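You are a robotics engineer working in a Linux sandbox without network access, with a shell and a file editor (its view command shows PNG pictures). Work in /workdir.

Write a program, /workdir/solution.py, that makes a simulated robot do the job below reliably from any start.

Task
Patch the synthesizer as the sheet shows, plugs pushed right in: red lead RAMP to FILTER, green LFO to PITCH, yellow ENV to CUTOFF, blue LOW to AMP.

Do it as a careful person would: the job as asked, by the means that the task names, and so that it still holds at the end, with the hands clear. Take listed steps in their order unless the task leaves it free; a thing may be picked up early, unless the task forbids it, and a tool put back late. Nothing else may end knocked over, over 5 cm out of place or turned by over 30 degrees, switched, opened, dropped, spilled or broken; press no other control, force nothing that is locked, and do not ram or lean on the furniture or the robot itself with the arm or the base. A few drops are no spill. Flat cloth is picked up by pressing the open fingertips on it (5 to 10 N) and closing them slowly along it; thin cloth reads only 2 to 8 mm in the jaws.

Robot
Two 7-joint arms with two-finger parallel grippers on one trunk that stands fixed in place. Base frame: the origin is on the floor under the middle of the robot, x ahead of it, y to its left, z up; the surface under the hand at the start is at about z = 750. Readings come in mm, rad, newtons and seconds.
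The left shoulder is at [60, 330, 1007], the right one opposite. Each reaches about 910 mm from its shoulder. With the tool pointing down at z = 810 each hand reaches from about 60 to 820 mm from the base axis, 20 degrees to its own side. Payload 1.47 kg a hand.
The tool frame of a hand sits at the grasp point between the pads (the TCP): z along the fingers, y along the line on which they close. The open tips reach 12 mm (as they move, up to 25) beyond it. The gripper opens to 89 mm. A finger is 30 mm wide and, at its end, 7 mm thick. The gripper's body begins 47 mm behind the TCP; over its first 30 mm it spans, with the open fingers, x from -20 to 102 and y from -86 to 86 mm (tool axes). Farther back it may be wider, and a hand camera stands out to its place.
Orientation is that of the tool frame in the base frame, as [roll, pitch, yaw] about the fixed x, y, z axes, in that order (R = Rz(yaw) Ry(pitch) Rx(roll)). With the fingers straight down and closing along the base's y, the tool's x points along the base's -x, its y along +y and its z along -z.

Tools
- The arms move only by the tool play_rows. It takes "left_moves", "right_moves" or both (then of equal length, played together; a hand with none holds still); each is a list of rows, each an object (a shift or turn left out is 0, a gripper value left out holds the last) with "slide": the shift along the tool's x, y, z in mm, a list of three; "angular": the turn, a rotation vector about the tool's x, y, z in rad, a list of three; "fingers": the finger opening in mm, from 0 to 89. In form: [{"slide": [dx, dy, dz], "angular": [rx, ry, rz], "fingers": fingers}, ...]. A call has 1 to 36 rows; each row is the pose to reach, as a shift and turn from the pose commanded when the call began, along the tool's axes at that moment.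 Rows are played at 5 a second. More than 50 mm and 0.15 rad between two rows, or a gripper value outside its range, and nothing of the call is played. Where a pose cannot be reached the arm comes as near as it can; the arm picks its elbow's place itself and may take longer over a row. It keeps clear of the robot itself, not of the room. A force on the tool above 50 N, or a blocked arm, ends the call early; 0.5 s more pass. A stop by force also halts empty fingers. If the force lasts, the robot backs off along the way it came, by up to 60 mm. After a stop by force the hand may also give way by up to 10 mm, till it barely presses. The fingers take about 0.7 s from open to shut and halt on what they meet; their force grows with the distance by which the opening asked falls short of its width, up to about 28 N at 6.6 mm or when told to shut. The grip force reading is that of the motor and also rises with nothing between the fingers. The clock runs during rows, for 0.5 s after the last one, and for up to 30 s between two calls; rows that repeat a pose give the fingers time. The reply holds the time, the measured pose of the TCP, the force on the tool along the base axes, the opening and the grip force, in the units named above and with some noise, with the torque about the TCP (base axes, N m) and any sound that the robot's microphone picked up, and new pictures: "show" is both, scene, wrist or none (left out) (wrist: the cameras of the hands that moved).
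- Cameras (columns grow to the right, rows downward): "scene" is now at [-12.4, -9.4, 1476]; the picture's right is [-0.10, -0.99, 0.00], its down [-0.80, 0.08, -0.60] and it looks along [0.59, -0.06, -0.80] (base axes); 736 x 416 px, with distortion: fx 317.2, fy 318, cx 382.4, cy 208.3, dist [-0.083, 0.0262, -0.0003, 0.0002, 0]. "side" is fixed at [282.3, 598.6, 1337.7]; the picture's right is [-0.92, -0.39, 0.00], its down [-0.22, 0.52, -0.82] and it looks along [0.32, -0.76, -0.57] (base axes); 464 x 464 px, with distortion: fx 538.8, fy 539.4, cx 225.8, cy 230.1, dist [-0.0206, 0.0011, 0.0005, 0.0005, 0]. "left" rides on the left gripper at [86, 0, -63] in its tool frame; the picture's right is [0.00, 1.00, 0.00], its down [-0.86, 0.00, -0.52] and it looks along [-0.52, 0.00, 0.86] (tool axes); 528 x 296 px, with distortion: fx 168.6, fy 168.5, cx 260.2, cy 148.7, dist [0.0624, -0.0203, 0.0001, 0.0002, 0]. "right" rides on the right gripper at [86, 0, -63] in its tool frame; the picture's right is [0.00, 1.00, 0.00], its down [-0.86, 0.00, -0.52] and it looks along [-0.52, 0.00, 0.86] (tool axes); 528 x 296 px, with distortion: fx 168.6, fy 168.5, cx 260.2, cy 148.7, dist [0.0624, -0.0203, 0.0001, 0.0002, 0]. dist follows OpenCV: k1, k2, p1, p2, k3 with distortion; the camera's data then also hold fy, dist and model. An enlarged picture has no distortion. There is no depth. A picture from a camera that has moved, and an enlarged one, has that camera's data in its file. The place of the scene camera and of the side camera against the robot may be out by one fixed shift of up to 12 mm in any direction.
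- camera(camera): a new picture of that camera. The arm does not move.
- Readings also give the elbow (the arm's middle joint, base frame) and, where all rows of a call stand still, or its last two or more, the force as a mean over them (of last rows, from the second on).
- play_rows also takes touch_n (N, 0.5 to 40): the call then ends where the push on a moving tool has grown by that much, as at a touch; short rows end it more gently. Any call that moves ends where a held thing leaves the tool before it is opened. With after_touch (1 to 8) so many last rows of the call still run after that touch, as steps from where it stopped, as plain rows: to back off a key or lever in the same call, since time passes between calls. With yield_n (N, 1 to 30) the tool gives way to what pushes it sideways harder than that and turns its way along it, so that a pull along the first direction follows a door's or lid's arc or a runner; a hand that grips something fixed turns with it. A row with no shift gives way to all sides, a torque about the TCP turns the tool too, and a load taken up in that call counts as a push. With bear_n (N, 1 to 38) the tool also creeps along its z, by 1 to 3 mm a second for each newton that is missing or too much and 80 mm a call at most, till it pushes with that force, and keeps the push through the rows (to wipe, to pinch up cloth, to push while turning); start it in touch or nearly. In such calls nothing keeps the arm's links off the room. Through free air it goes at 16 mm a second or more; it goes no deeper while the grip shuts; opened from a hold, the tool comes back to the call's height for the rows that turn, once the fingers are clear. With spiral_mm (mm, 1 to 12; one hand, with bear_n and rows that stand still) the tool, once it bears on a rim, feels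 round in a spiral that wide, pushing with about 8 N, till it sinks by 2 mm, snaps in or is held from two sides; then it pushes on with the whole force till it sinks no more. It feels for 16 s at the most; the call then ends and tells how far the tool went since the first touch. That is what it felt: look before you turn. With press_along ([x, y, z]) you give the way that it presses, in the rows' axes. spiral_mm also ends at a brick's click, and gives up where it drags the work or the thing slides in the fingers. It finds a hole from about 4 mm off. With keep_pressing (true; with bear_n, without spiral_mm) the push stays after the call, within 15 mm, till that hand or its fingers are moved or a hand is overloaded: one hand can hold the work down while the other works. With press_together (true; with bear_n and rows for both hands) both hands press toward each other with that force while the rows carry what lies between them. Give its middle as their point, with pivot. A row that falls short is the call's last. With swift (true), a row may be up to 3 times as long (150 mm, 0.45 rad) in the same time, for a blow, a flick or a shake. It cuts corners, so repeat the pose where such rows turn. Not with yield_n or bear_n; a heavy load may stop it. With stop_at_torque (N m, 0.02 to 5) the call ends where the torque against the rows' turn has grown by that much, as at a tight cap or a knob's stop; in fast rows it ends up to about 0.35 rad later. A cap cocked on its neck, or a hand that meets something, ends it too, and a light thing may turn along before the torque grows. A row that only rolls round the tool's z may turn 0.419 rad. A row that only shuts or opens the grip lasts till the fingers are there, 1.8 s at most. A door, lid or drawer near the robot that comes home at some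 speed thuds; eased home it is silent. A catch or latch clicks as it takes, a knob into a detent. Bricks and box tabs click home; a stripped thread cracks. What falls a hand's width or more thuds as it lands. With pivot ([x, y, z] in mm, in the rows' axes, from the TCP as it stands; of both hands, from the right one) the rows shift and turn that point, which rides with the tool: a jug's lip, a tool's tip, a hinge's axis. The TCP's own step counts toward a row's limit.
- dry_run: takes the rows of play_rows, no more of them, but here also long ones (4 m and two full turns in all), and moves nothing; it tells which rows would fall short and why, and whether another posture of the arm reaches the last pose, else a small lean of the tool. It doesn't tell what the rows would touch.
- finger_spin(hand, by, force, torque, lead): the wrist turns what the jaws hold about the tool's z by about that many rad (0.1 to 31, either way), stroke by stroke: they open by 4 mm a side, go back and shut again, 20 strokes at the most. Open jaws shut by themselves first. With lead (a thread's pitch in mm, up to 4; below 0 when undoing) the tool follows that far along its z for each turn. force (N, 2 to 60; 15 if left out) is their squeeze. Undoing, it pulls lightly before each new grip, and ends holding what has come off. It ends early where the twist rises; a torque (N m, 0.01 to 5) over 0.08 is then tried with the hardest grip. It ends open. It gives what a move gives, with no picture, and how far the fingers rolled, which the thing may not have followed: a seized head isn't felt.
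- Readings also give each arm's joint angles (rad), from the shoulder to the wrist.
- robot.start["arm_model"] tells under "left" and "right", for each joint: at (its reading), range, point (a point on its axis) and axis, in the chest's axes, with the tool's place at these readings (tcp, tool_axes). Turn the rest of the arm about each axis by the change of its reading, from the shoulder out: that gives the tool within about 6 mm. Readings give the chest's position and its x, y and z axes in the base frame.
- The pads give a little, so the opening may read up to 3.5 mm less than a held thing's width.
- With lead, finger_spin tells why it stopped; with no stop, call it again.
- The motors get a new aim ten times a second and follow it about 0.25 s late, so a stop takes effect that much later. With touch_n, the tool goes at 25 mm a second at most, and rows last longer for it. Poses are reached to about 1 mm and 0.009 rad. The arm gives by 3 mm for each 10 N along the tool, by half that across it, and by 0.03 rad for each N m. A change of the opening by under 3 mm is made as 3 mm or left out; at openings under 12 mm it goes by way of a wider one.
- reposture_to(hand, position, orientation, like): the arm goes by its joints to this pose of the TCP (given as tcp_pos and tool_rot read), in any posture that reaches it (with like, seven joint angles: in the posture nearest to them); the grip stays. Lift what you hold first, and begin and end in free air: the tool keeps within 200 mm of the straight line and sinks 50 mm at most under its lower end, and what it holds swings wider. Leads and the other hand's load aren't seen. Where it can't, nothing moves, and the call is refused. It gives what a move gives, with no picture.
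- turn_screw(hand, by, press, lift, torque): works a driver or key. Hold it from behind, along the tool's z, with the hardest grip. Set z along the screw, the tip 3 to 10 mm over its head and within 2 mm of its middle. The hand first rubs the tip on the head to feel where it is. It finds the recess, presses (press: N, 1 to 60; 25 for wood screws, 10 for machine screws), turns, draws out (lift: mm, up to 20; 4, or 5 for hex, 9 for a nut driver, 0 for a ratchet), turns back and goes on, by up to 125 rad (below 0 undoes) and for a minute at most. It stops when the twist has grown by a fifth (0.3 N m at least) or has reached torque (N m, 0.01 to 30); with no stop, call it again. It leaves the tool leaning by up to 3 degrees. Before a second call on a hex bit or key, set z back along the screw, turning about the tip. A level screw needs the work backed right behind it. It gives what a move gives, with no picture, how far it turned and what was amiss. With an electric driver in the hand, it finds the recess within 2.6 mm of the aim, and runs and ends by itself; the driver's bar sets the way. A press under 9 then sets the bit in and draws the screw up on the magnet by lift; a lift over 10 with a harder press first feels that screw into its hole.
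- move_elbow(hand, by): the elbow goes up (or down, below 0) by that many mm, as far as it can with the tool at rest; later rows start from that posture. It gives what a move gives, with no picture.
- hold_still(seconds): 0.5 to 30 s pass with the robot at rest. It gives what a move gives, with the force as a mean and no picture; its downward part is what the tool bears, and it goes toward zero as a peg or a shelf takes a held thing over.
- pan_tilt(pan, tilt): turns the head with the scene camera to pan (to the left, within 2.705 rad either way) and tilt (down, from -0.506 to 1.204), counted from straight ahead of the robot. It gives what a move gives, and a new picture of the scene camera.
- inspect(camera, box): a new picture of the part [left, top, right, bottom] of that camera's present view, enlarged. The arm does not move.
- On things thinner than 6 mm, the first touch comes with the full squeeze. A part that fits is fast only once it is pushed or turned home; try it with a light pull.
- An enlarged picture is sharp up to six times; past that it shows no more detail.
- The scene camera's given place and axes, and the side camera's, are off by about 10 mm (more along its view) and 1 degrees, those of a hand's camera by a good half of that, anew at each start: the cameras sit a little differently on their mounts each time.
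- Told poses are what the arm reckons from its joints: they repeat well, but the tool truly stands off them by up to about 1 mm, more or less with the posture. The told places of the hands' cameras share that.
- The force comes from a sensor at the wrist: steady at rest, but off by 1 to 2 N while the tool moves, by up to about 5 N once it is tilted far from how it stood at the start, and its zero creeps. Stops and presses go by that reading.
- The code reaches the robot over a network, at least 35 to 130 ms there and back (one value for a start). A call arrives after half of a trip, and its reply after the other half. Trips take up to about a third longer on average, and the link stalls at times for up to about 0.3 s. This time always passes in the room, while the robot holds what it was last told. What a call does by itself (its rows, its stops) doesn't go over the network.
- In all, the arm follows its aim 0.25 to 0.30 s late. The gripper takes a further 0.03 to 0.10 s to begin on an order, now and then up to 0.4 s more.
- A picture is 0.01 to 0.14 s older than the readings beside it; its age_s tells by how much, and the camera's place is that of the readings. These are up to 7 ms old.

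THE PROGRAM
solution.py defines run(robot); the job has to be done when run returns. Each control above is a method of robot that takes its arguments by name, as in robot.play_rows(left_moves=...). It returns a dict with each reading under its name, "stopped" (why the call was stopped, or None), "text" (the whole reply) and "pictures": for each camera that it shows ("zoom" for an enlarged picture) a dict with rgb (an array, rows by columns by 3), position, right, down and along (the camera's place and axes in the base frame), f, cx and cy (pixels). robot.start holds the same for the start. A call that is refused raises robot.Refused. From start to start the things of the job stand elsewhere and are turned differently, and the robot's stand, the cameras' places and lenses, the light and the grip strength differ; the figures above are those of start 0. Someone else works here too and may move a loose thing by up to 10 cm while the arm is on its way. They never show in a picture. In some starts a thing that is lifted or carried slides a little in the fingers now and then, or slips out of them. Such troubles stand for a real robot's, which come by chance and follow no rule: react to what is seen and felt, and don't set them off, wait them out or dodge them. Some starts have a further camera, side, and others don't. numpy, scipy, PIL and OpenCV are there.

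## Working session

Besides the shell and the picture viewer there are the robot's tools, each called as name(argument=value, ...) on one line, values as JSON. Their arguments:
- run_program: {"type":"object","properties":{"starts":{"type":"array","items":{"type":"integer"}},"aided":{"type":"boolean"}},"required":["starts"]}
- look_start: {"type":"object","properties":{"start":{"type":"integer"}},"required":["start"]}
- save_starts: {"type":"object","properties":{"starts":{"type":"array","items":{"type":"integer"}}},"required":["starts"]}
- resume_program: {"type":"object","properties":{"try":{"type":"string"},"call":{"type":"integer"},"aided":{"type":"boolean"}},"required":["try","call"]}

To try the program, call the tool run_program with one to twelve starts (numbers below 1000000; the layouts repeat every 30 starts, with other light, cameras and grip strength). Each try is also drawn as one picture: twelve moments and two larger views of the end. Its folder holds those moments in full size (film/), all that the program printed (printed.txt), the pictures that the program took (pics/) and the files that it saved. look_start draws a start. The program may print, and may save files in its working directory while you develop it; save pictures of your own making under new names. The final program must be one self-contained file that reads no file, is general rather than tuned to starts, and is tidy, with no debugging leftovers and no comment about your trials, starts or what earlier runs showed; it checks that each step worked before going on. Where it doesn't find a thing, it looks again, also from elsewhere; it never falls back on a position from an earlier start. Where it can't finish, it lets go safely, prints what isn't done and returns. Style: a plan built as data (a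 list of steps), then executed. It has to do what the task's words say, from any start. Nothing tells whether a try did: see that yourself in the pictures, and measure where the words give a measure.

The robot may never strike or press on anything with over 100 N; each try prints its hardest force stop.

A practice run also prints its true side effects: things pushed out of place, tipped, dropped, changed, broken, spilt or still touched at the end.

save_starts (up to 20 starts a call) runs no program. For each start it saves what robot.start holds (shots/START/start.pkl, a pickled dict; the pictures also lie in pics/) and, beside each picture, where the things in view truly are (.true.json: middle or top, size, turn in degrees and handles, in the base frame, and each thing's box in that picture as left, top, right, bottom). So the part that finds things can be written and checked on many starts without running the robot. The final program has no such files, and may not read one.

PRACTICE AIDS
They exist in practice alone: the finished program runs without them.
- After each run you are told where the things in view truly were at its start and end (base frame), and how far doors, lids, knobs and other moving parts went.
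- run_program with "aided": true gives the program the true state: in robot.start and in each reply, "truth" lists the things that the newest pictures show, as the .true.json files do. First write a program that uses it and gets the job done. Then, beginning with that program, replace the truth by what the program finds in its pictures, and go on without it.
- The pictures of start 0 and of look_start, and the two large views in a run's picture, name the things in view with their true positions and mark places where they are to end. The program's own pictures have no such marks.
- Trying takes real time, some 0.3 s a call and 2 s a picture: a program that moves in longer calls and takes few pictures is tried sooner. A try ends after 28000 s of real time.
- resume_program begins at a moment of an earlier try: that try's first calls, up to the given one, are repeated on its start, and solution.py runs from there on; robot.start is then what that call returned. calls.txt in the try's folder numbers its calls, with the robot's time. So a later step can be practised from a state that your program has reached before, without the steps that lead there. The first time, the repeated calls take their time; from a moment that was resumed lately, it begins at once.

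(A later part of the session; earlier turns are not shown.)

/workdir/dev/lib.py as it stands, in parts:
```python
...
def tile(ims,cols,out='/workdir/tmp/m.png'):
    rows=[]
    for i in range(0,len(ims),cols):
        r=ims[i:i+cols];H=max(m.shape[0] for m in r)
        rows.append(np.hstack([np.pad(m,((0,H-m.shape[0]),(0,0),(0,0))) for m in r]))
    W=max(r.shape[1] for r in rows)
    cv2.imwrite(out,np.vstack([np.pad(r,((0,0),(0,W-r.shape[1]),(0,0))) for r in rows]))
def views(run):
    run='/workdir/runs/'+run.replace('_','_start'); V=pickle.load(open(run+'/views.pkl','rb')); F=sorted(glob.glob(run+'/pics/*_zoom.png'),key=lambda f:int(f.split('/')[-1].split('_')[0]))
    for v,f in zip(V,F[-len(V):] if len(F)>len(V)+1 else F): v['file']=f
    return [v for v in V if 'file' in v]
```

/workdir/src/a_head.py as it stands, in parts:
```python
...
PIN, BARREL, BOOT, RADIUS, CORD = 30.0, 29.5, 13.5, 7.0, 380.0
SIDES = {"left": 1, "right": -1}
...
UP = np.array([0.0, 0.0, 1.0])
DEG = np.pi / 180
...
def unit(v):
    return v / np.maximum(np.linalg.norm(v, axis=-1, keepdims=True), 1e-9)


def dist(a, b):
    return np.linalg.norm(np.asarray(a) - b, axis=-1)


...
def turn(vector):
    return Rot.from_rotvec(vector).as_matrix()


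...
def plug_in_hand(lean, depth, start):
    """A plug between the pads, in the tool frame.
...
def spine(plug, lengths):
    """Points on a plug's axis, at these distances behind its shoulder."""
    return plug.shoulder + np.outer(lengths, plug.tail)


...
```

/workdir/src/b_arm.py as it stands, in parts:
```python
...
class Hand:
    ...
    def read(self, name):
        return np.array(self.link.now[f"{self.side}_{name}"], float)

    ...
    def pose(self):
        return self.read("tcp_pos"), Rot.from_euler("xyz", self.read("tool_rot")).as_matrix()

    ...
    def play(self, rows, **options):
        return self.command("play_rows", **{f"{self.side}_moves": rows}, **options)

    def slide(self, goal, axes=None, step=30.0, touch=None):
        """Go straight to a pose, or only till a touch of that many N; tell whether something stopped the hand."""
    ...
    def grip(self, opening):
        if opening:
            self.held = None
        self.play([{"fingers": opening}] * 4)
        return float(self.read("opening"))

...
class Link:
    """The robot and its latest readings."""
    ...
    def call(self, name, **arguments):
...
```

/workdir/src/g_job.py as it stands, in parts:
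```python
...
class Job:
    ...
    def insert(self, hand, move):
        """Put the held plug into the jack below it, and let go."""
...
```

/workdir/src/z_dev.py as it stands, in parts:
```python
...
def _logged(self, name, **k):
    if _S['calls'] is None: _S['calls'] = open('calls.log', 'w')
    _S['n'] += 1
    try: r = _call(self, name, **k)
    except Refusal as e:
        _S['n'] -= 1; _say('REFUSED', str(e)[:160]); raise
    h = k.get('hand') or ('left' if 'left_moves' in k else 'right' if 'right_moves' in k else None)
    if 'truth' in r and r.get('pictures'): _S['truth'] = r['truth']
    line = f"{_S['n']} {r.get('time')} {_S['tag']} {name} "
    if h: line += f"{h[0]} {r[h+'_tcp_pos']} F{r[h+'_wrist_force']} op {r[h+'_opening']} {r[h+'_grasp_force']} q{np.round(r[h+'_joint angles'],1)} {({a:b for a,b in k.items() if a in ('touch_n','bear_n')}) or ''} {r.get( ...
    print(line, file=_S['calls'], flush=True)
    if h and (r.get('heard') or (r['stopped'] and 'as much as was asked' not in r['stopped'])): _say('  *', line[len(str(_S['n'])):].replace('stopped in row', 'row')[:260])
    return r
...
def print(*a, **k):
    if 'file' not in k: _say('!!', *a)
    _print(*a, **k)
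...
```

```bash
cd /workdir; cat > tmp/x_tilt.py <<'E'

def run(robot):
    link=Link(robot)
    side=[s for s in SIDES if robot.start[s+'_opening']<20][0]
    class H(Hand):
        def __init__(s): s.link,s.side,s.held=link,side,None
    h=H(); pos,rot=h.pose; seat=pos-110*UP; f=unit(rot[:,2]*[1,1,0]); g=np.cross(UP,f); B=np.array([f,g,UP])
    def tilt():
        r=link.call('camera',camera=side); ts=[t for t in r['truth'] if 'plug' in t['name']]; t=min(ts,key=lambda t:dist(t['centre'],h.pose[0])); s=[t for t in r['truth'] if t['name']=='patch synthesizer']
        return t['tilt'],((t['centre']-h.pose[0])@h.pose[1]).round(1),s and s[0]['centre'][:2]
    def st(*a): print(*a,(B@(h.pose[0]-seat)).round(1),round(link.now['time']),(link.last['stopped'] or '')[25:45],link.last.get('heard') or '',(B@(h.read('wrist_force')-F0)).round(1),tilt())
    F0=h.read('wrist_force'); held=plug_in_hand(9*DEG,6.0,5.0)
    h.slide(seat+45*UP,rot); st('start')
    for a in (0,9,-9,16):
        top=seat+35*UP+a*f
        h.slide(top,rot); h.slide(top-20*UP,rot,step=0.8,touch=3.0); z=h.pose[0][2]-seat[2]
        found=h.play([{}]*3,bear_n=4,spiral_mm=7,press_along=(-UP@rot).tolist()); st(' spiral',a,round(z,1))
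        if found: break
        h.slide(h.pose[0]*[1,1,0]+UP*top[2],rot,step=4.)
    else: return
    pos,rot=h.pose; off=(pos-seat)@f; tip=pos+rot@spine(held,[-PIN])[0]-off*f
    R=turn(-g*off/47)
    h.slide(tip+R@(pos-tip),R@rot,step=1.); st(' tilted',round(off/47/DEG,1))
    h.play([{}]*10,bear_n=25,press_along=(-UP@h.pose[1]).tolist()); st(' push')
    h.grip(24); st(' open')
E
cat src/a_head.py src/b_arm.py tmp/x_tilt.py > solution.py; grep -n " aim \| insert " runs/014_start9/calls.log | sed -n '1,200p' | awk -F'[: ]' '$2>=320 && $2<=345' | cut -c1-130
```

```text
323:323 None aim inspect 
324:324 637.2 insert play_rows r [592.4, -34.1, 872.7] F[0.6, -0.1, -1.2] op 14.1 27.9 q[-0.1  0.7  0.2  1.7  1.4  1.3 -2.4] {'tou
325:325 639.5 insert play_rows r [592.9, -35.4, 861.9] F[0.6, 0.5, -0.7] op 14.1 28.0 q[-0.1  0.8  0.2  1.7  1.4  1.3 -2.5] {'touc
326:326 656.7 insert play_rows r [588.0, -38.0, 859.6] F[2.7, -2.7, 7.1] op 13.5 28.4 q[-0.1  0.8  0.2  1.8  1.4  1.3 -2.5] {'bear
327:327 658.7 insert play_rows r [584.2, -35.5, 890.0] F[0.4, 0.0, -1.4] op 13.5 27.6 q[-0.1  0.7  0.2  1.8  1.4  1.3 -2.4]    
328:328 659.9 insert play_rows r [593.7, -34.6, 939.9] F[0.6, 0.1, -1.8] op 13.5 28.3 q[-0.1  0.6  0.3  1.8  1.4  1.3 -2.3]    
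330:330 None aim inspect 
331:331 663.6 insert play_rows r [593.5, -35.2, 872.5] F[0.4, 0.1, -1.7] op 13.5 27.8 q[-0.1  0.7  0.2  1.7  1.4  1.3 -2.4] {'touc
336:336 678.6 insert play_rows r [593.4, -35.0, 860.4] F[0.9, 0.3, -0.6] op 13.5 27.7 q[-0.1  0.8  0.2  1.7  1.4  1.3 -2.5] {'touc
337:337 695.8 insert play_rows r [594.8, -37.8, 857.4] F[1.7, 2.0, 6.1] op 13.5 28.1 q[-0.1  0.8  0.2  1.7  1.4  1.3 -2.5] {'bear_
338:338 697.9 insert play_rows r [593.7, -40.4, 887.4] F[0.6, 0.3, -1.6] op 13.5 27.3 q[-0.1  0.7  0.3  1.7  1.4  1.3 -2.4]    
339:339 699.0 insert play_rows r [593.2, -34.3, 941.0] F[0.4, 0.1, -1.7] op 13.5 27.5 q[-0.1  0.6  0.3  1.8  1.4  1.3 -2.3]    
341:341 None aim inspect 
```

resume_program(try="014_start5", call=63, aided=true)

```text
start 5: the program ran to its end; ended at 140 s after 12 calls; force stops 0; side effects: none; picture: runs/018_start5/film.png
truly, at the start (base frame, mm): red patch lead middle [623.0, 289.0, 753.0]; red plug middle [494.0, 317.0, 757.0], turned 87.0 degrees; red plug middle [492.0, 275.0, 757.0], turned 87.0 degrees; green patch lead middle [610.0, 141.0, 753.0]; green plug middle [481.0, 117.0, 757.0], turned 110.0 degrees; green plug middle [495.0, 78.0, 757.0], turned 110.0 degrees; yellow patch lead middle [631.0, -130.0, 753.0]; yellow plug middle [502.0, -97.0, 757.0], turned 94.0 degrees; yellow plug middle [504.0, -139.0, 757.0], turned 94.0 degrees; blue patch lead middle [736.0, -340.0, 753.0]; blue plug middle [627.0, -267.0, 757.0], turned 66.0 degrees; blue plug middle [610.0, -305.0, 757.0], turned 66.0 degrees; synthesizer level knob middle [716.0, -71.0, 814.0], turned to 135.0 degrees (shut 0.0, open 270.0); patch synthesizer middle [672.0, 19.0, 779.0], turned -97.0 degrees; synthesizer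 tune knob middle [738.0, 95.0, 814.0], turned to 135.0 degrees (shut 0.0, open 270.0); synthesizer decay knob middle [724.0, -16.0, 814.0], turned to 135.0 degrees (shut 0.0, open 270.0)
truly, at the end (base frame, mm): red patch lead middle [753.0, 144.0, 811.0]; red plug middle [647.0, 250.0, 757.0], turned 54.0 degrees; red plug middle [684.0, 109.0, 833.0], turned 102.0 degrees; green patch lead middle [610.0, 141.0, 753.0]; green plug middle [481.0, 117.0, 757.0], turned 110.0 degrees; green plug middle [495.0, 78.0, 757.0], turned 110.0 degrees; yellow patch lead middle [631.0, -130.0, 753.0]; yellow plug middle [502.0, -97.0, 757.0], turned 94.0 degrees; yellow plug middle [504.0, -139.0, 757.0], turned 94.0 degrees; blue patch lead middle [736.0, -340.0, 753.0]; blue plug middle [627.0, -267.0, 757.0], turned 66.0 degrees; blue plug middle [610.0, -305.0, 757.0], turned 66.0 degrees; synthesizer tune knob middle [738.0, 95.0, 814.0], turned to 135.0 degrees (shut 0.0, open 270.0); synthesizer speed knob middle [731.0, 40.0, 814.0], turned to 135.0 degrees (shut 0.0, open 270.0); patch synthesizer middle [672.0, 19.0, 779.0], turned -97.0 degrees; synthesizer decay knob middle [724.0, -16.0, 814.0], turned to 135.0 degrees (shut 0.0, open 270.0)
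truly, parts that move: synthesizer level knob turns from 0 (shut) to 270 (open) degrees: 135 at the start, 135 to 135 on the way, 135 at the end; synthesizer tune knob turns from 0 (shut) to 270 (open) degrees: 135 at the start, 135 to 135 on the way, 135 at the end; synthesizer decay knob turns from 0 (shut) to 270 (open) degrees: 135 at the start, 135 to 135 on the way, 135 at the end; synthesizer speed knob turns from 0 (shut) to 270 (open) degrees: 135 at the start, 135 to 135 on the way, 135 at the end
start [-0.2  0.4 45.1] 122   [ 0.6 -0.4  0.1] (8, array([-18.8,   0. ,  23.3]), [672.0, 19.0])
 spiral 0 30.7 [ 4.8  2.2 23.5] 132 nd): it sank and bea  [ 0.2 -0.3  1.8] (8, array([-18.4,  -0.1,  23.1]), [672.0, 19.0])
 tilted 5.9 [-0.7  2.4 20.9] 135   [-0.3 -0.3 -0.1] (3, array([-18. ,   0.6,  23.4]), [672.0, 19.0])
 push [ 0.1  1.6 15.6] 138   [-8.3  4.4 18.8] (3, array([-17.4,  -0. ,  22.1]), [672.0, 19.0])
 open [ 0.9  1.4 14.8] 140   [-0.1  0.   0.4] (2, array([-14.7,  -0.3,  20.2]), [672.0, 19.0])
```

```bash
cd /workdir; python3 - <<'E'
import re,glob,numpy as np,sys
sys.path.insert(0,'dev'); from lib import *
for r in ['29','9','21','24','7']:
    V=views('014_'+r); L=open(f'runs/014_start{r}/calls.log').read().split('\n')
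    for i,l in enumerate(L):
        if 'bear_n' in l and 'snap' in l:
            n=int(l.split()[0]); v=[v for v in V if v['n']<n and v['tag']=='aim'][-1]; f=v['pose'][1][:,2]*[1,1,0]; f/=np.linalg.norm(f); B=np.array([f,np.cross([0,0,1],f),[0,0,1]])
            g=lambda l:[np.array(eval(x)) for x in re.findall(r'\[[-\d., ]+\]',l)[:2]]
            p,F=g(l); p0,F0=g(L[i-1]); p1,F1=g(L[i+1])
            print(r,n,'dt',round(float(l.split()[1])-float(L[i-1].split()[1]),1),'went',B@(p-p0),'F',B@(F-F1),'relax',B@(p1-p))
E
```

```text
29 105 dt 9.2 went [ -2.63  -0.21 -26.4 ] F [0.1  3.18 6.6 ] relax [0.07 0.07 0.1 ]
29 135 dt 4.5 went [ -2.02  -0.38 -23.3 ] F [ 0.73 -0.35  0.3 ] relax [0.  0.  0.1]
29 174 dt 4.6 went [ -1.38  -0.55 -22.5 ] F [0.85 0.14 0.1 ] relax [-0.04 -0.09  0.2 ]
29 205 dt 4.0 went [  0.19  -0.11 -30.1 ] F [-0.04  1.    0.5 ] relax [0.  0.  0.2]
29 246 dt 4.0 went [ -0.81  -1.02 -21.7 ] F [ 0.35 -0.41  0.8 ] relax [ 0.03 -0.09  0.  ]
29 276 dt 5.0 went [ -2.28   0.17 -32.  ] F [ 0.09 -0.42  0.8 ] relax [ 0.42 -0.63  0.4 ]
29 316 dt 3.7 went [ -1.37  -0.28 -20.8 ] F [0.35 0.28 0.7 ] relax [0. 0. 0.]
29 347 dt 4.4 went [ -1.58   0.63 -31.4 ] F [0.13 0.38 0.3 ] relax [-0.03 -0.09  0.2 ]
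9 68 dt 4.8 went [ -1.19   1.85 -28.3 ] F [0.34 1.22 0.  ] relax [-0.   0.1  0.1]
9 131 dt 7.0 went [ -1.69  -0.25 -24.7 ] F [1.54 0.49 0.1 ] relax [0.12 0.08 0.3 ]
9 170 dt 4.9 went [ -0.19  -0.8  -25.3 ] F [-0.49  0.14  1.3 ] relax [0.  0.  0.1]
9 201 dt 4.8 went [ -1.03  -0.32 -30.3 ] F [ 0.35 -0.63  0.1 ] relax [0.  0.  0.1]
9 256 dt 5.9 went [ -1.26   0.33 -34.  ] F [0.33 1.58 1.2 ] relax [-0.22 -0.28  0.3 ]
9 287 dt 4.3 went [  0.02  -0.5  -23.9 ] F [ 0.14 -1.2   0.1 ] relax [0. 0. 0.]
9 429 dt 7.8 went [ -0.02  -1.06 -33.3 ] F [0.41 0.44 1.1 ] relax [ 0.75 -0.96 -0.1 ]
21 142 dt 8.2 went [ -3.68  -3.1  -32.  ] F [0.09 0.8  0.9 ] relax [0.09 0.04 0.1 ]
21 171 dt 6.1 went [ -3.11  -1.89 -32.5 ] F [0.31 0.52 1.1 ] relax [0. 0. 0.]
21 210 dt 4.5 went [ -1.78  -0.68 -25.8 ] F [-0.32 -1.06  0.6 ] relax [0. 0. 0.]
21 317 dt 5.3 went [ -3.44  -0.16 -31.2 ] F [ 0.31 -1.21  0.7 ] relax [ 0.1  -0.02  0.1 ]
21 393 dt 5.0 went [ -1.57  -0.34 -22.4 ] F [-0.12  0.8   0.4 ] relax [-0.26 -0.18  0.  ]
24 66 dt 4.5 went [ -1.57   0.54 -23.2 ] F [0.07 0.31 0.8 ] relax [0.09 0.11 0.1 ]
24 125 dt 4.2 went [ -0.96  -0.45 -23.  ] F [ 0.07 -0.58  1.  ] relax [0.  0.  0.2]
24 248 dt 4.8 went [ -3.22  -1.08 -24.1 ] F [-1.09  1.47 -1.6 ] relax [ 0.69 -0.42  0.6 ]
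24 280 dt 3.7 went [ -1.1   -0.54 -20.7 ] F [ 0.52 -0.59  0.6 ] relax [ 0.1  -0.02  0.1 ]
24 359 dt 3.9 went [ -0.01   1.33 -32.  ] F [0.78 0.19 0.2 ] relax [-0.34 -0.29  0.1 ]
7 105 dt 4.6 went [ -1.79  -0.16 -29.7 ] F [-0.17 -0.32  0.8 ] relax [-0.2   1.09 -0.2 ]
7 136 dt 4.6 went [ -1.58  -1.03 -24.  ] F [-0.21  0.98  1.4 ] relax [ 0.09 -0.04  0.  ]
7 176 dt 3.7 went [ -1.18  -0.88 -20.2 ] F [0.04 0.09 0.8 ] relax [0.  0.  0.1]
7 211 dt 6.4 went [ -2.88  -1.77 -33.1 ] F [ 1.   -0.04 -0.7 ] relax [-0.1  0.   0.4]
```

```bash
cd /workdir; sed -i 's/h.play(\[{}\]\*10,bear_n=25,press_along/h.play([{}]*5,bear_n=25,spiral_mm=5,press_along/' tmp/x_tilt.py; cat src/a_head.py src/b_arm.py tmp/x_tilt.py > solution.py
```

```text
(no output)
```

resume_program(try="014_start5", call=63, aided=true)

```text
start 5: the program ran to its end; ended at 142 s after 12 calls; force stops 1, the hardest at 50 N; side effects: synth is still touched; picture: runs/019_start5/film.png
truly, at the start (base frame, mm): red patch lead middle [623.0, 289.0, 753.0]; red plug middle [494.0, 317.0, 757.0], turned 87.0 degrees; red plug middle [492.0, 275.0, 757.0], turned 87.0 degrees; green patch lead middle [610.0, 141.0, 753.0]; green plug middle [481.0, 117.0, 757.0], turned 110.0 degrees; green plug middle [495.0, 78.0, 757.0], turned 110.0 degrees; yellow patch lead middle [631.0, -130.0, 753.0]; yellow plug middle [502.0, -97.0, 757.0], turned 94.0 degrees; yellow plug middle [504.0, -139.0, 757.0], turned 94.0 degrees; blue patch lead middle [736.0, -340.0, 753.0]; blue plug middle [627.0, -267.0, 757.0], turned 66.0 degrees; blue plug middle [610.0, -305.0, 757.0], turned 66.0 degrees; synthesizer level knob middle [716.0, -71.0, 814.0], turned to 135.0 degrees (shut 0.0, open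 270.0); patch synthesizer middle [672.0, 19.0, 779.0], turned -97.0 degrees; synthesizer tune knob middle [738.0, 95.0, 814.0], turned to 135.0 degrees (shut 0.0, open 270.0); synthesizer decay knob middle [724.0, -16.0, 814.0], turned to 135.0 degrees (shut 0.0, open 270.0)
truly, at the end (base frame, mm): red patch lead middle [754.0, 145.0, 801.0]; red plug middle [647.0, 249.0, 757.0], turned 54.0 degrees; red plug middle [684.0, 109.0, 813.0], turned 105.0 degrees; green patch lead middle [610.0, 141.0, 753.0]; green plug middle [481.0, 117.0, 757.0], turned 110.0 degrees; green plug middle [495.0, 78.0, 757.0], turned 110.0 degrees; yellow patch lead middle [631.0, -130.0, 753.0]; yellow plug middle [502.0, -97.0, 757.0], turned 94.0 degrees; yellow plug middle [504.0, -139.0, 757.0], turned 94.0 degrees; blue patch lead middle [736.0, -340.0, 753.0]; blue plug middle [627.0, -267.0, 757.0], turned 66.0 degrees; blue plug middle [610.0, -305.0, 757.0], turned 66.0 degrees; synthesizer tune knob middle [738.0, 95.0, 814.0], turned to 135.0 degrees (shut 0.0, open 270.0); synthesizer speed knob middle [731.0, 40.0, 814.0], turned to 135.0 degrees (shut 0.0, open 270.0); patch synthesizer middle [672.0, 19.0, 779.0], turned -97.0 degrees; synthesizer decay knob middle [724.0, -16.0, 814.0], turned to 135.0 degrees (shut 0.0, open 270.0)
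truly, parts that move: synthesizer level knob turns from 0 (shut) to 270 (open) degrees: 135 at the start, 135 to 135 on the way, 135 at the end; synthesizer tune knob turns from 0 (shut) to 270 (open) degrees: 135 at the start, 135 to 135 on the way, 135 at the end; synthesizer decay knob turns from 0 (shut) to 270 (open) degrees: 135 at the start, 135 to 135 on the way, 135 at the end; synthesizer speed knob turns from 0 (shut) to 270 (open) degrees: 135 at the start, 135 to 135 on the way, 135 at the end
start [-0.2  0.4 45.1] 122   [ 0.6 -0.4  0.1] (8, array([-18.8,   0. ,  23.3]), [672.0, 19.0])
 spiral 0 30.7 [ 4.8  2.2 23.5] 132 nd): it sank and bea  [ 0.2 -0.3  1.8] (8, array([-18.4,  -0.1,  23.1]), [672.0, 19.0])
 tilted 5.9 [-0.7  2.4 20.9] 135   [-0.3 -0.3 -0.1] (3, array([-18. ,   0.6,  23.4]), [672.0, 19.0])
 push [-2.6  1.8 -3.4] 140 nd): the force on th snap [-0.4 -0.5  0.9] (1, array([-17.1,  -0.1,  23.2]), [672.0, 19.0])
 open [-2.6  1.8 -3.4] 142   [ 0.1 -0.   0. ] (1, array([-17.1,  -0.1,  23.2]), [672.0, 19.0])
```

resume_program(try="014_start9", call=330, aided=true)

```text
start 9: the program ran to its end; ended at 757 s after 22 calls; force stops 0; side effects: blue patch a is still touched; picture: runs/020_start9/film.png
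truly, at the start (base frame, mm): red patch lead middle [598.0, 424.0, 753.0]; red plug middle [471.0, 391.0, 757.0], turned 114.0 degrees; red plug middle [488.0, 352.0, 757.0], turned 114.0 degrees; green patch lead middle [593.0, 344.0, 753.0]; green plug middle [476.0, 285.0, 757.0], turned 126.0 degrees; green plug middle [501.0, 251.0, 757.0], turned 126.0 degrees; yellow patch lead middle [551.0, -27.0, 753.0]; yellow plug middle [422.0, -6.0, 757.0], turned 90.0 degrees; yellow plug middle [421.0, -48.0, 757.0], turned 90.0 degrees; blue patch lead middle [625.0, -139.0, 753.0]; blue plug middle [493.0, -136.0, 757.0], turned 98.0 degrees; blue plug middle [499.0, -178.0, 757.0], turned 98.0 degrees; synthesizer tune knob middle [656.0, 156.0, 814.0], turned to 135.0 degrees (shut 0.0, open 270.0); patch synthesizer middle [597.0, 75.0, 779.0], turned -93.0 degrees; synthesizer speed knob middle [654.0, 100.0, 814.0], turned to 135.0 degrees (shut 0.0, open 270.0); synthesizer decay knob middle [651.0, 44.0, 814.0], turned to 135.0 degrees (shut 0.0, open 270.0)
truly, at the end (base frame, mm): red patch lead middle [620.0, 104.0, 899.0]; red plug middle [549.0, 122.0, 813.0], turned -31.0 degrees; red plug middle [599.0, 165.0, 813.0], turned 0.0 degrees; green patch lead middle [607.0, 143.0, 923.0]; green plug middle [595.0, 75.0, 813.0], turned 125.0 degrees; green plug middle [551.0, 167.0, 813.0], turned -106.0 degrees; yellow patch lead middle [582.0, 99.0, 894.0]; yellow plug middle [594.0, 30.0, 813.0], turned 170.0 degrees; yellow plug middle [546.0, 32.0, 813.0], turned -132.0 degrees; blue patch lead middle [529.0, 69.0, 838.0]; blue plug middle [596.0, -8.0, 843.0], turned 178.0 degrees; blue plug middle [461.0, -48.0, 757.0], turned -32.0 degrees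; synthesizer level knob middle [648.0, -11.0, 814.0], turned to 135.0 degrees (shut 0.0, open 270.0); synthesizer decay knob middle [650.0, 45.0, 814.0], turned to 135.0 degrees (shut 0.0, open 270.0); patch synthesizer middle [595.0, 75.0, 779.0], turned -92.0 degrees; synthesizer speed knob middle [652.0, 101.0, 814.0], turned to 135.0 degrees (shut 0.0, open 270.0)
truly, parts that move: synthesizer tune knob turns from 0 (shut) to 270 (open) degrees: 135 at the start, 135 to 135 on the way, 135 at the end; synthesizer speed knob turns from 0 (shut) to 270 (open) degrees: 135 at the start, 135 to 135 on the way, 135 at the end; synthesizer decay knob turns from 0 (shut) to 270 (open) degrees: 135 at the start, 135 to 135 on the way, 135 at the end; synthesizer level knob turns from 0 (shut) to 270 (open) degrees: 135 at the start, 135 to 135 on the way, 135 at the end
start [ 0.3 -0.4 44.5] 669   [-0.1 -0.3  0.4] (15, array([-15.7,   0.2,  18.2]), [595.0, 75.0])
 spiral 0 29.7 [ 1.1  6.1 29.7] 690   [-1.9 -0.4  3.5] (16, array([-15.9,  -0.3,  18.1]), [595.0, 75.0])
 spiral 9 29.7 [15.7 -0.7 29.5] 712   [-0.9  2.4  4.9] (15, array([-15.8,   0.5,  17.7]), [595.0, 75.0])
 spiral -9 31.6 [ 1.8 -1.1 29.2] 734   [0.2 1.5 3.4] (15, array([-15.6,   0.7,  17.4]), [595.0, 75.0])
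 spiral 16 31.3 [18.4  6.4 31. ] 756   [-2.  -0.1  3.1] (16, array([-17.3,   0.5,  17.1]), [595.0, 75.0])
```

```bash
cd /workdir; sed -i 's/^    h.slide(tip+R@(pos-tip),R@rot,step=1.); st(.*$//' tmp/x_tilt.py; cat src/a_head.py src/b_arm.py tmp/x_tilt.py > solution.py; tail -8 solution.py
```

```text
        if found: break
        h.slide(h.pose[0]*[1,1,0]+UP*top[2],rot,step=4.)
    else: return
    pos,rot=h.pose; off=(pos-seat)@f; tip=pos+rot@spine(held,[-PIN])[0]-off*f
    R=turn(-g*off/47)

    h.play([{}]*5,bear_n=25,spiral_mm=5,press_along=(-UP@h.pose[1]).tolist()); st(' push')
    h.grip(24); st(' open')
```

resume_program(try="014_start5", call=63, aided=true)

```text
start 5: the program ran to its end; ended at 144 s after 10 calls; force stops 0; side effects: none; picture: runs/021_start5/film.png
truly, at the start (base frame, mm): red patch lead middle [623.0, 289.0, 753.0]; red plug middle [494.0, 317.0, 757.0], turned 87.0 degrees; red plug middle [492.0, 275.0, 757.0], turned 87.0 degrees; green patch lead middle [610.0, 141.0, 753.0]; green plug middle [481.0, 117.0, 757.0], turned 110.0 degrees; green plug middle [495.0, 78.0, 757.0], turned 110.0 degrees; yellow patch lead middle [631.0, -130.0, 753.0]; yellow plug middle [502.0, -97.0, 757.0], turned 94.0 degrees; yellow plug middle [504.0, -139.0, 757.0], turned 94.0 degrees; blue patch lead middle [736.0, -340.0, 753.0]; blue plug middle [627.0, -267.0, 757.0], turned 66.0 degrees; blue plug middle [610.0, -305.0, 757.0], turned 66.0 degrees; synthesizer level knob middle [716.0, -71.0, 814.0], turned to 135.0 degrees (shut 0.0, open 270.0); patch synthesizer middle [672.0, 19.0, 779.0], turned -97.0 degrees; synthesizer tune knob middle [738.0, 95.0, 814.0], turned to 135.0 degrees (shut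 0.0, open 270.0); synthesizer decay knob middle [724.0, -16.0, 814.0], turned to 135.0 degrees (shut 0.0, open 270.0)
truly, at the end (base frame, mm): red patch lead middle [754.0, 145.0, 801.0]; red plug middle [647.0, 249.0, 757.0], turned 54.0 degrees; red plug middle [683.0, 108.0, 813.0], turned 106.0 degrees; green patch lead middle [610.0, 141.0, 753.0]; green plug middle [481.0, 117.0, 757.0], turned 110.0 degrees; green plug middle [495.0, 78.0, 757.0], turned 110.0 degrees; yellow patch lead middle [631.0, -130.0, 753.0]; yellow plug middle [502.0, -97.0, 757.0], turned 94.0 degrees; yellow plug middle [504.0, -139.0, 757.0], turned 94.0 degrees; blue patch lead middle [736.0, -340.0, 753.0]; blue plug middle [627.0, -267.0, 757.0], turned 66.0 degrees; blue plug middle [610.0, -305.0, 757.0], turned 66.0 degrees; synthesizer tune knob middle [738.0, 95.0, 814.0], turned to 135.0 degrees (shut 0.0, open 270.0); synthesizer speed knob middle [731.0, 40.0, 814.0], turned to 135.0 degrees (shut 0.0, open 270.0); patch synthesizer middle [672.0, 19.0, 779.0], turned -97.0 degrees; synthesizer decay knob middle [724.0, -16.0, 814.0], turned to 135.0 degrees (shut 0.0, open 270.0)
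truly, parts that move: synthesizer level knob turns from 0 (shut) to 270 (open) degrees: 135 at the start, 135 to 135 on the way, 135 at the end; synthesizer tune knob turns from 0 (shut) to 270 (open) degrees: 135 at the start, 135 to 135 on the way, 135 at the end; synthesizer decay knob turns from 0 (shut) to 270 (open) degrees: 135 at the start, 135 to 135 on the way, 135 at the end; synthesizer speed knob turns from 0 (shut) to 270 (open) degrees: 135 at the start, 135 to 135 on the way, 135 at the end
start [-0.2  0.4 45.1] 122   [ 0.6 -0.4  0.1] (8, array([-18.8,   0. ,  23.3]), [672.0, 19.0])
 spiral 0 30.7 [ 4.8  2.2 23.5] 132 nd): it sank and bea  [ 0.2 -0.3  1.8] (8, array([-18.4,  -0.1,  23.1]), [672.0, 19.0])
 push [-2.3  0.6 -3.3] 142 nd): it sank and bea snap [-0.8 -0.6  2. ] (0, array([-16.5,   0.4,  22.3]), [672.0, 19.0])
 open [-2.2  0.6 -3. ] 144   [ 0.1 -0.5  0.8] (0, array([-16.8,   0.4,  22.3]), [672.0, 19.0])
```

```bash
cd /workdir; grep survey runs/014_start6/out.txt | cut -c1-200; python3 - <<'E'
import sys; sys.path.insert(0,'dev')
from lib import *
ims=[]
for r,ns in (('014_6',None),('014_7',None)):
    V=[v for v in views(r) if v['tag']=='survey'][::2]
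    for v in (V[:3] if r=='014_6' else V[-5:-2]):
        im=cv2.imread(v['file']); h,w=im.shape[:2]; im=im[int(h*.2):int(h*.85),int(w*.25):int(w*.75)]; im=cv2.resize(im,(510,int(510*im.shape[0]/im.shape[1])),interpolation=cv2.INTER_AREA); cv2.putText(im,f"{r[4:]}:{v['n']}",(3,13),0,.45,(0,255,255)); ims.append(im)
tile(ims,3)
E
```

```text
[35 58] survey [608.4  10.4  -1.3] 0 r460,239,14 r470,198,14 g559,251,-0 g565,207,-1 y647,-189,-15 y655,-149,-14 b536,-263,18 b551,-303,20
[74 144] survey [608.4  10.4  -1.3] 1 r428,54,-20 g557,197,22 g539,203,39 y647,-189,-15 y654,-149,-12 b537,-264,19 b550,-303,20
[104 203] survey [608.6  10.3  -1.3] 2 g557,197,22 g539,202,40 y647,-189,-15 y654,-149,-13 b537,-264,19 b551,-303,19
```

View /workdir/tmp/m.png

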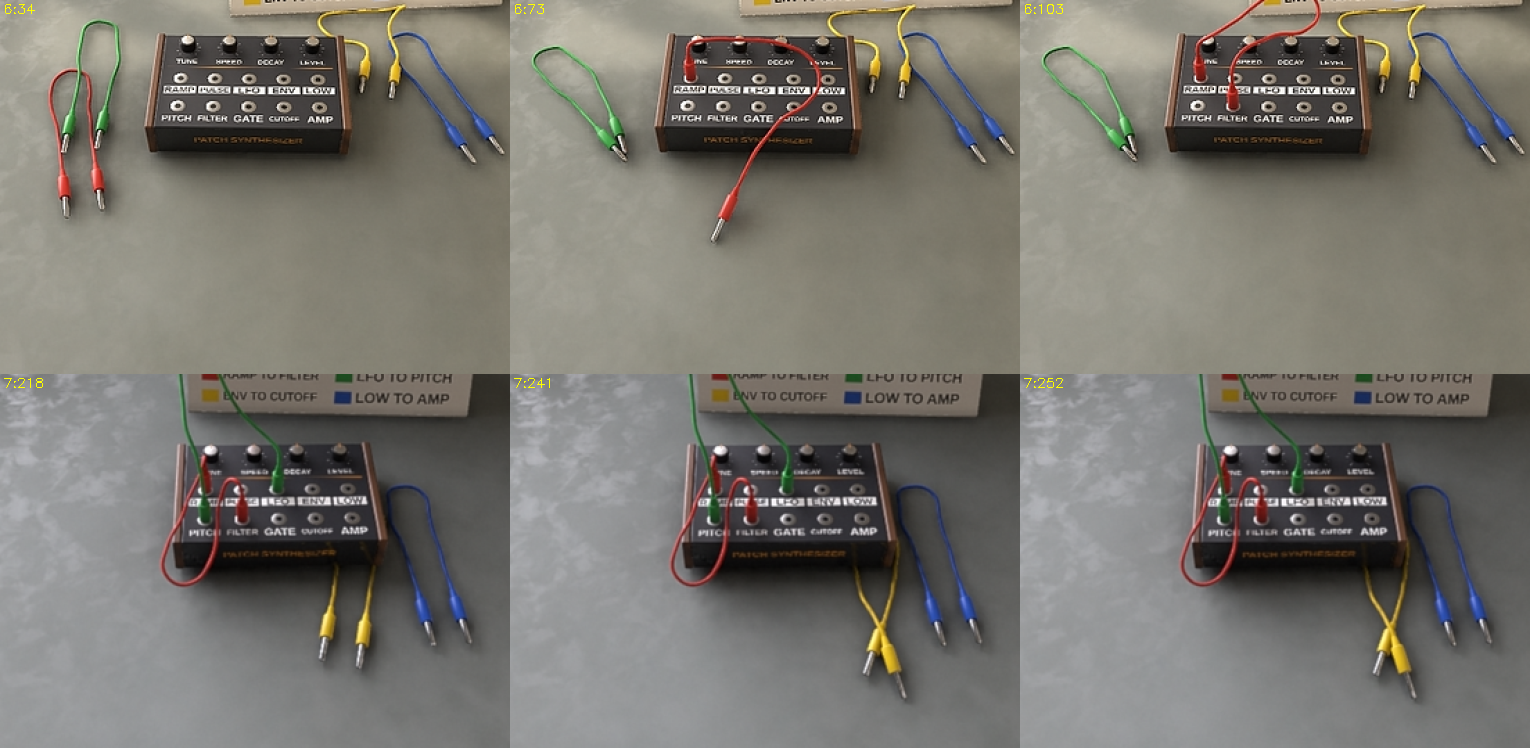

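```bash
cd /workdir; python3 - <<'E'
import sys; sys.path.insert(0,'dev')
from lib import *
ims=[]
def add(r,v):
    im=cv2.imread(v['file']); im=cv2.resize(im,(500,282),interpolation=cv2.INTER_AREA); cv2.putText(im,f"{r[4:]}:{v['n']}",(3,13),0,.45,(0,255,255)); ims.append(im)
V=views('014_5')
for v in V:
    if v['tag']=='survey' and v['n'] in (160,214,266) or v['tag']=='aim' and v['n'] in (235,250): add('014_5',v)
for r in ('014_29','014_9','014_21','014_24'):
    S=[v for v in views(r) if v['tag']=='survey'][1::2]
    add(r,S[-1])
tile(ims,3)
E
```

```text
(no output)
```

View /workdir/tmp/m.png

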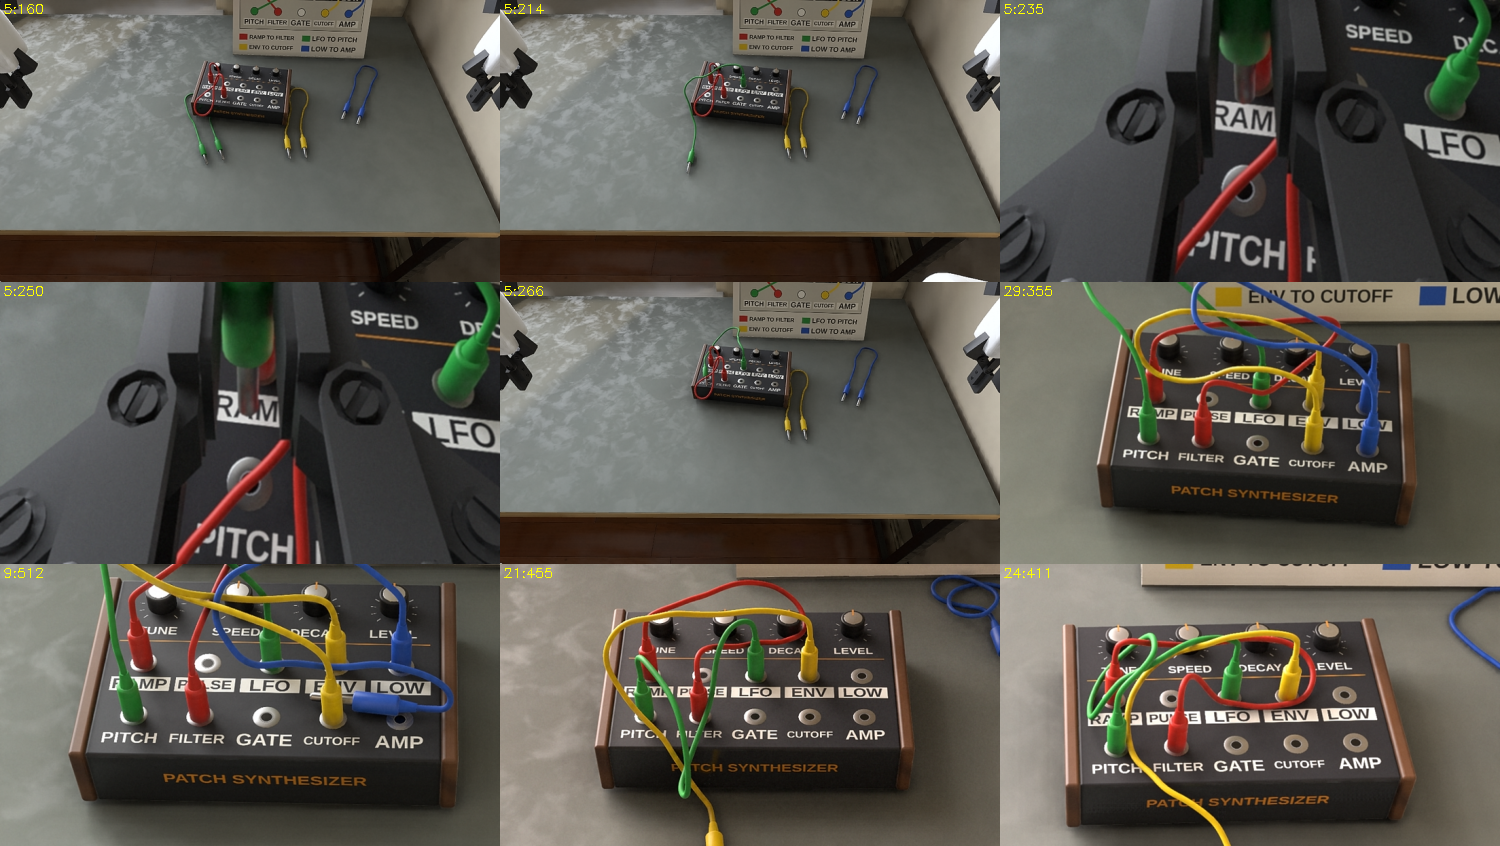

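```bash
cd /workdir; awk '$1>=236 && $1<=262' runs/014_start5/calls.log | grep -v inspect | sed 's/q\[[^]]*\]//; s/play_rows//; s/stopped in row//' | cut -c1-170; grep survey runs/014_start5/out.txt | cut -c1-60; for r in 3 5 6 7 9 18 21 23 24 29; do echo -n "$r: "; grep survey runs/014_start$r/out.txt | sed 's/.*survey \[//; s/\].*//' | awk '{printf "%d,%d ", $1,$2}' | tr ' ' '\n' | uniq | tr '\n' ' '; echo; done
```

```text
236 519.8 insert  r [619.2, 114.7, 875.7] F[-1.1, -0.6, -0.1] op 13.7 28.1  {'touch_n': 6.0}   
237 521.6 sweep  r [619.2, 114.7, 862.9] F[-1.1, -0.5, 0.0] op 13.7 27.3  {'touch_n': 4.0}   
238 531.2 sweep  r [634.2, 110.9, 865.3] F[-1.2, -1.7, 1.7] op 13.7 28.7  {'touch_n': 6.0}   
239 532.2 sweep  r [633.3, 112.0, 872.2] F[-0.9, -0.2, -0.2] op 13.7 27.8     
240 533.3 sweep  r [619.7, 114.3, 870.8] F[-1.2, -0.4, -0.5] op 13.7 27.7     
241 535.2 insert  r [619.3, 114.7, 864.2] F[-1.3, -0.2, -0.5] op 13.7 28.0  {'touch_n': 4.0}   6 (right hand): the force on the tool changed by as much as was asked; the 
242 540.3 insert  r [614.2, 115.3, 835.5] F[-0.7, 0.6, 0.1] op 13.7 27.4  {'bear_n': 25}   5 (right hand): it sank and bears again, or is held from two sides; the command
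243 542.0 insert  r [614.2, 115.3, 835.6] F[-1.1, -0.6, 0.0] op 19.6 0.0     
244 543.1 insert  r [613.9, 115.4, 843.5] F[-0.8, -0.7, -0.2] op 19.6 0.0     
245 544.8 insert  r [613.9, 115.4, 843.4] F[-1.3, -0.7, -0.1] op 13.7 28.0     
246 562.1 insert  r [614.0, 115.2, 842.7] F[0.6, 0.3, 7.6] op 13.7 27.9  {'bear_n': 25}   [[-0.1, -0.4, -0.6]]
247 564.2 insert  r [611.7, 114.1, 870.5] F[-1.4, -0.7, -1.0] op 13.7 28.3     
248 565.7 insert  r [618.5, 114.7, 942.2] F[-1.3, -0.6, -0.5] op 13.7 27.5     
251 569.6 insert  r [615.4, 114.5, 878.3] F[-1.3, -0.4, -0.3] op 13.7 27.9  {'touch_n': 6.0}   
252 571.3 sweep  r [616.4, 115.0, 869.2] F[-2.4, -1.2, 2.5] op 13.7 27.7  {'touch_n': 4.0}   
253 580.9 sweep  r [630.0, 112.2, 865.5] F[-1.3, -0.2, -0.7] op 13.7 27.9  {'touch_n': 6.0}   
254 582.0 sweep  r [630.1, 112.0, 874.3] F[-1.2, -0.6, -0.4] op 13.7 28.7     
255 583.1 sweep  r [615.5, 114.4, 873.4] F[-1.7, -0.1, -0.4] op 13.7 28.3     
256 585.2 insert  r [616.7, 114.5, 865.1] F[-1.2, -0.4, -0.3] op 13.7 27.9  {'touch_n': 4.0}   7 (right hand): the force on the tool changed by as much as was asked; the 
257 592.6 insert  r [626.8, 115.3, 824.9] F[-1.5, 0.0, 1.4] op 13.7 28.5  {'bear_n': 25}   5 (right hand): it sank and bears again, or is held from two sides; the command
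258 594.3 insert  r [627.5, 114.6, 824.7] F[-1.0, 0.3, 2.6] op 19.6 0.0     
259 595.4 insert  r [627.0, 114.6, 831.8] F[-1.1, -0.3, 0.3] op 19.6 0.0     
260 597.3 insert  r [628.0, 115.0, 834.1] F[-1.6, -0.1, 1.1] op 0.0 22.2     3 (right hand): the held thing left the tool; the commanded pose is now the measured one 
261 614.6 insert  r [628.1, 116.9, 834.2] F[-1.7, -0.7, 8.5] op 0.0 22.3  {'bear_n': 25}   [[-0.1, 1.1, -0.1]]
262 616.8 let_go  r [628.1, 116.6, 834.4] F[-1.4, -0.2, -0.3] op 28.1 0.2     
[35 58] survey [671.9  18.7  -7.7] 0 r490,272,0 r492,316,-4 
[84 189] survey [671.9  18.7  -7.7] 0 r474,202,-10 r489,263,
[126 284] survey [672.1  18.8  -7.8] 1 r505,235,-40 g479,116
[161 358] survey [672.1  18.8  -7.8] 2 g479,116,19 g493,77,1
[215 484] survey [670.9  18.7  -8. ] 3 g456,149,-7 y502,-138
[267 627] survey [668.8  17.9  -7. ] 3 g637,121,4 y499,-97,2
3: 
5: 671,18 672,18 670,18 668,17 
6: 608,10 
7: 570,-22 569,-22 
9: 596,75 594,76 594,75 
18: 607,13 606,12 
21: 653,20 653,19 
23: 617,-134 
24: 588,-120 587,-120 585,-118 
29: 686,-36 
```

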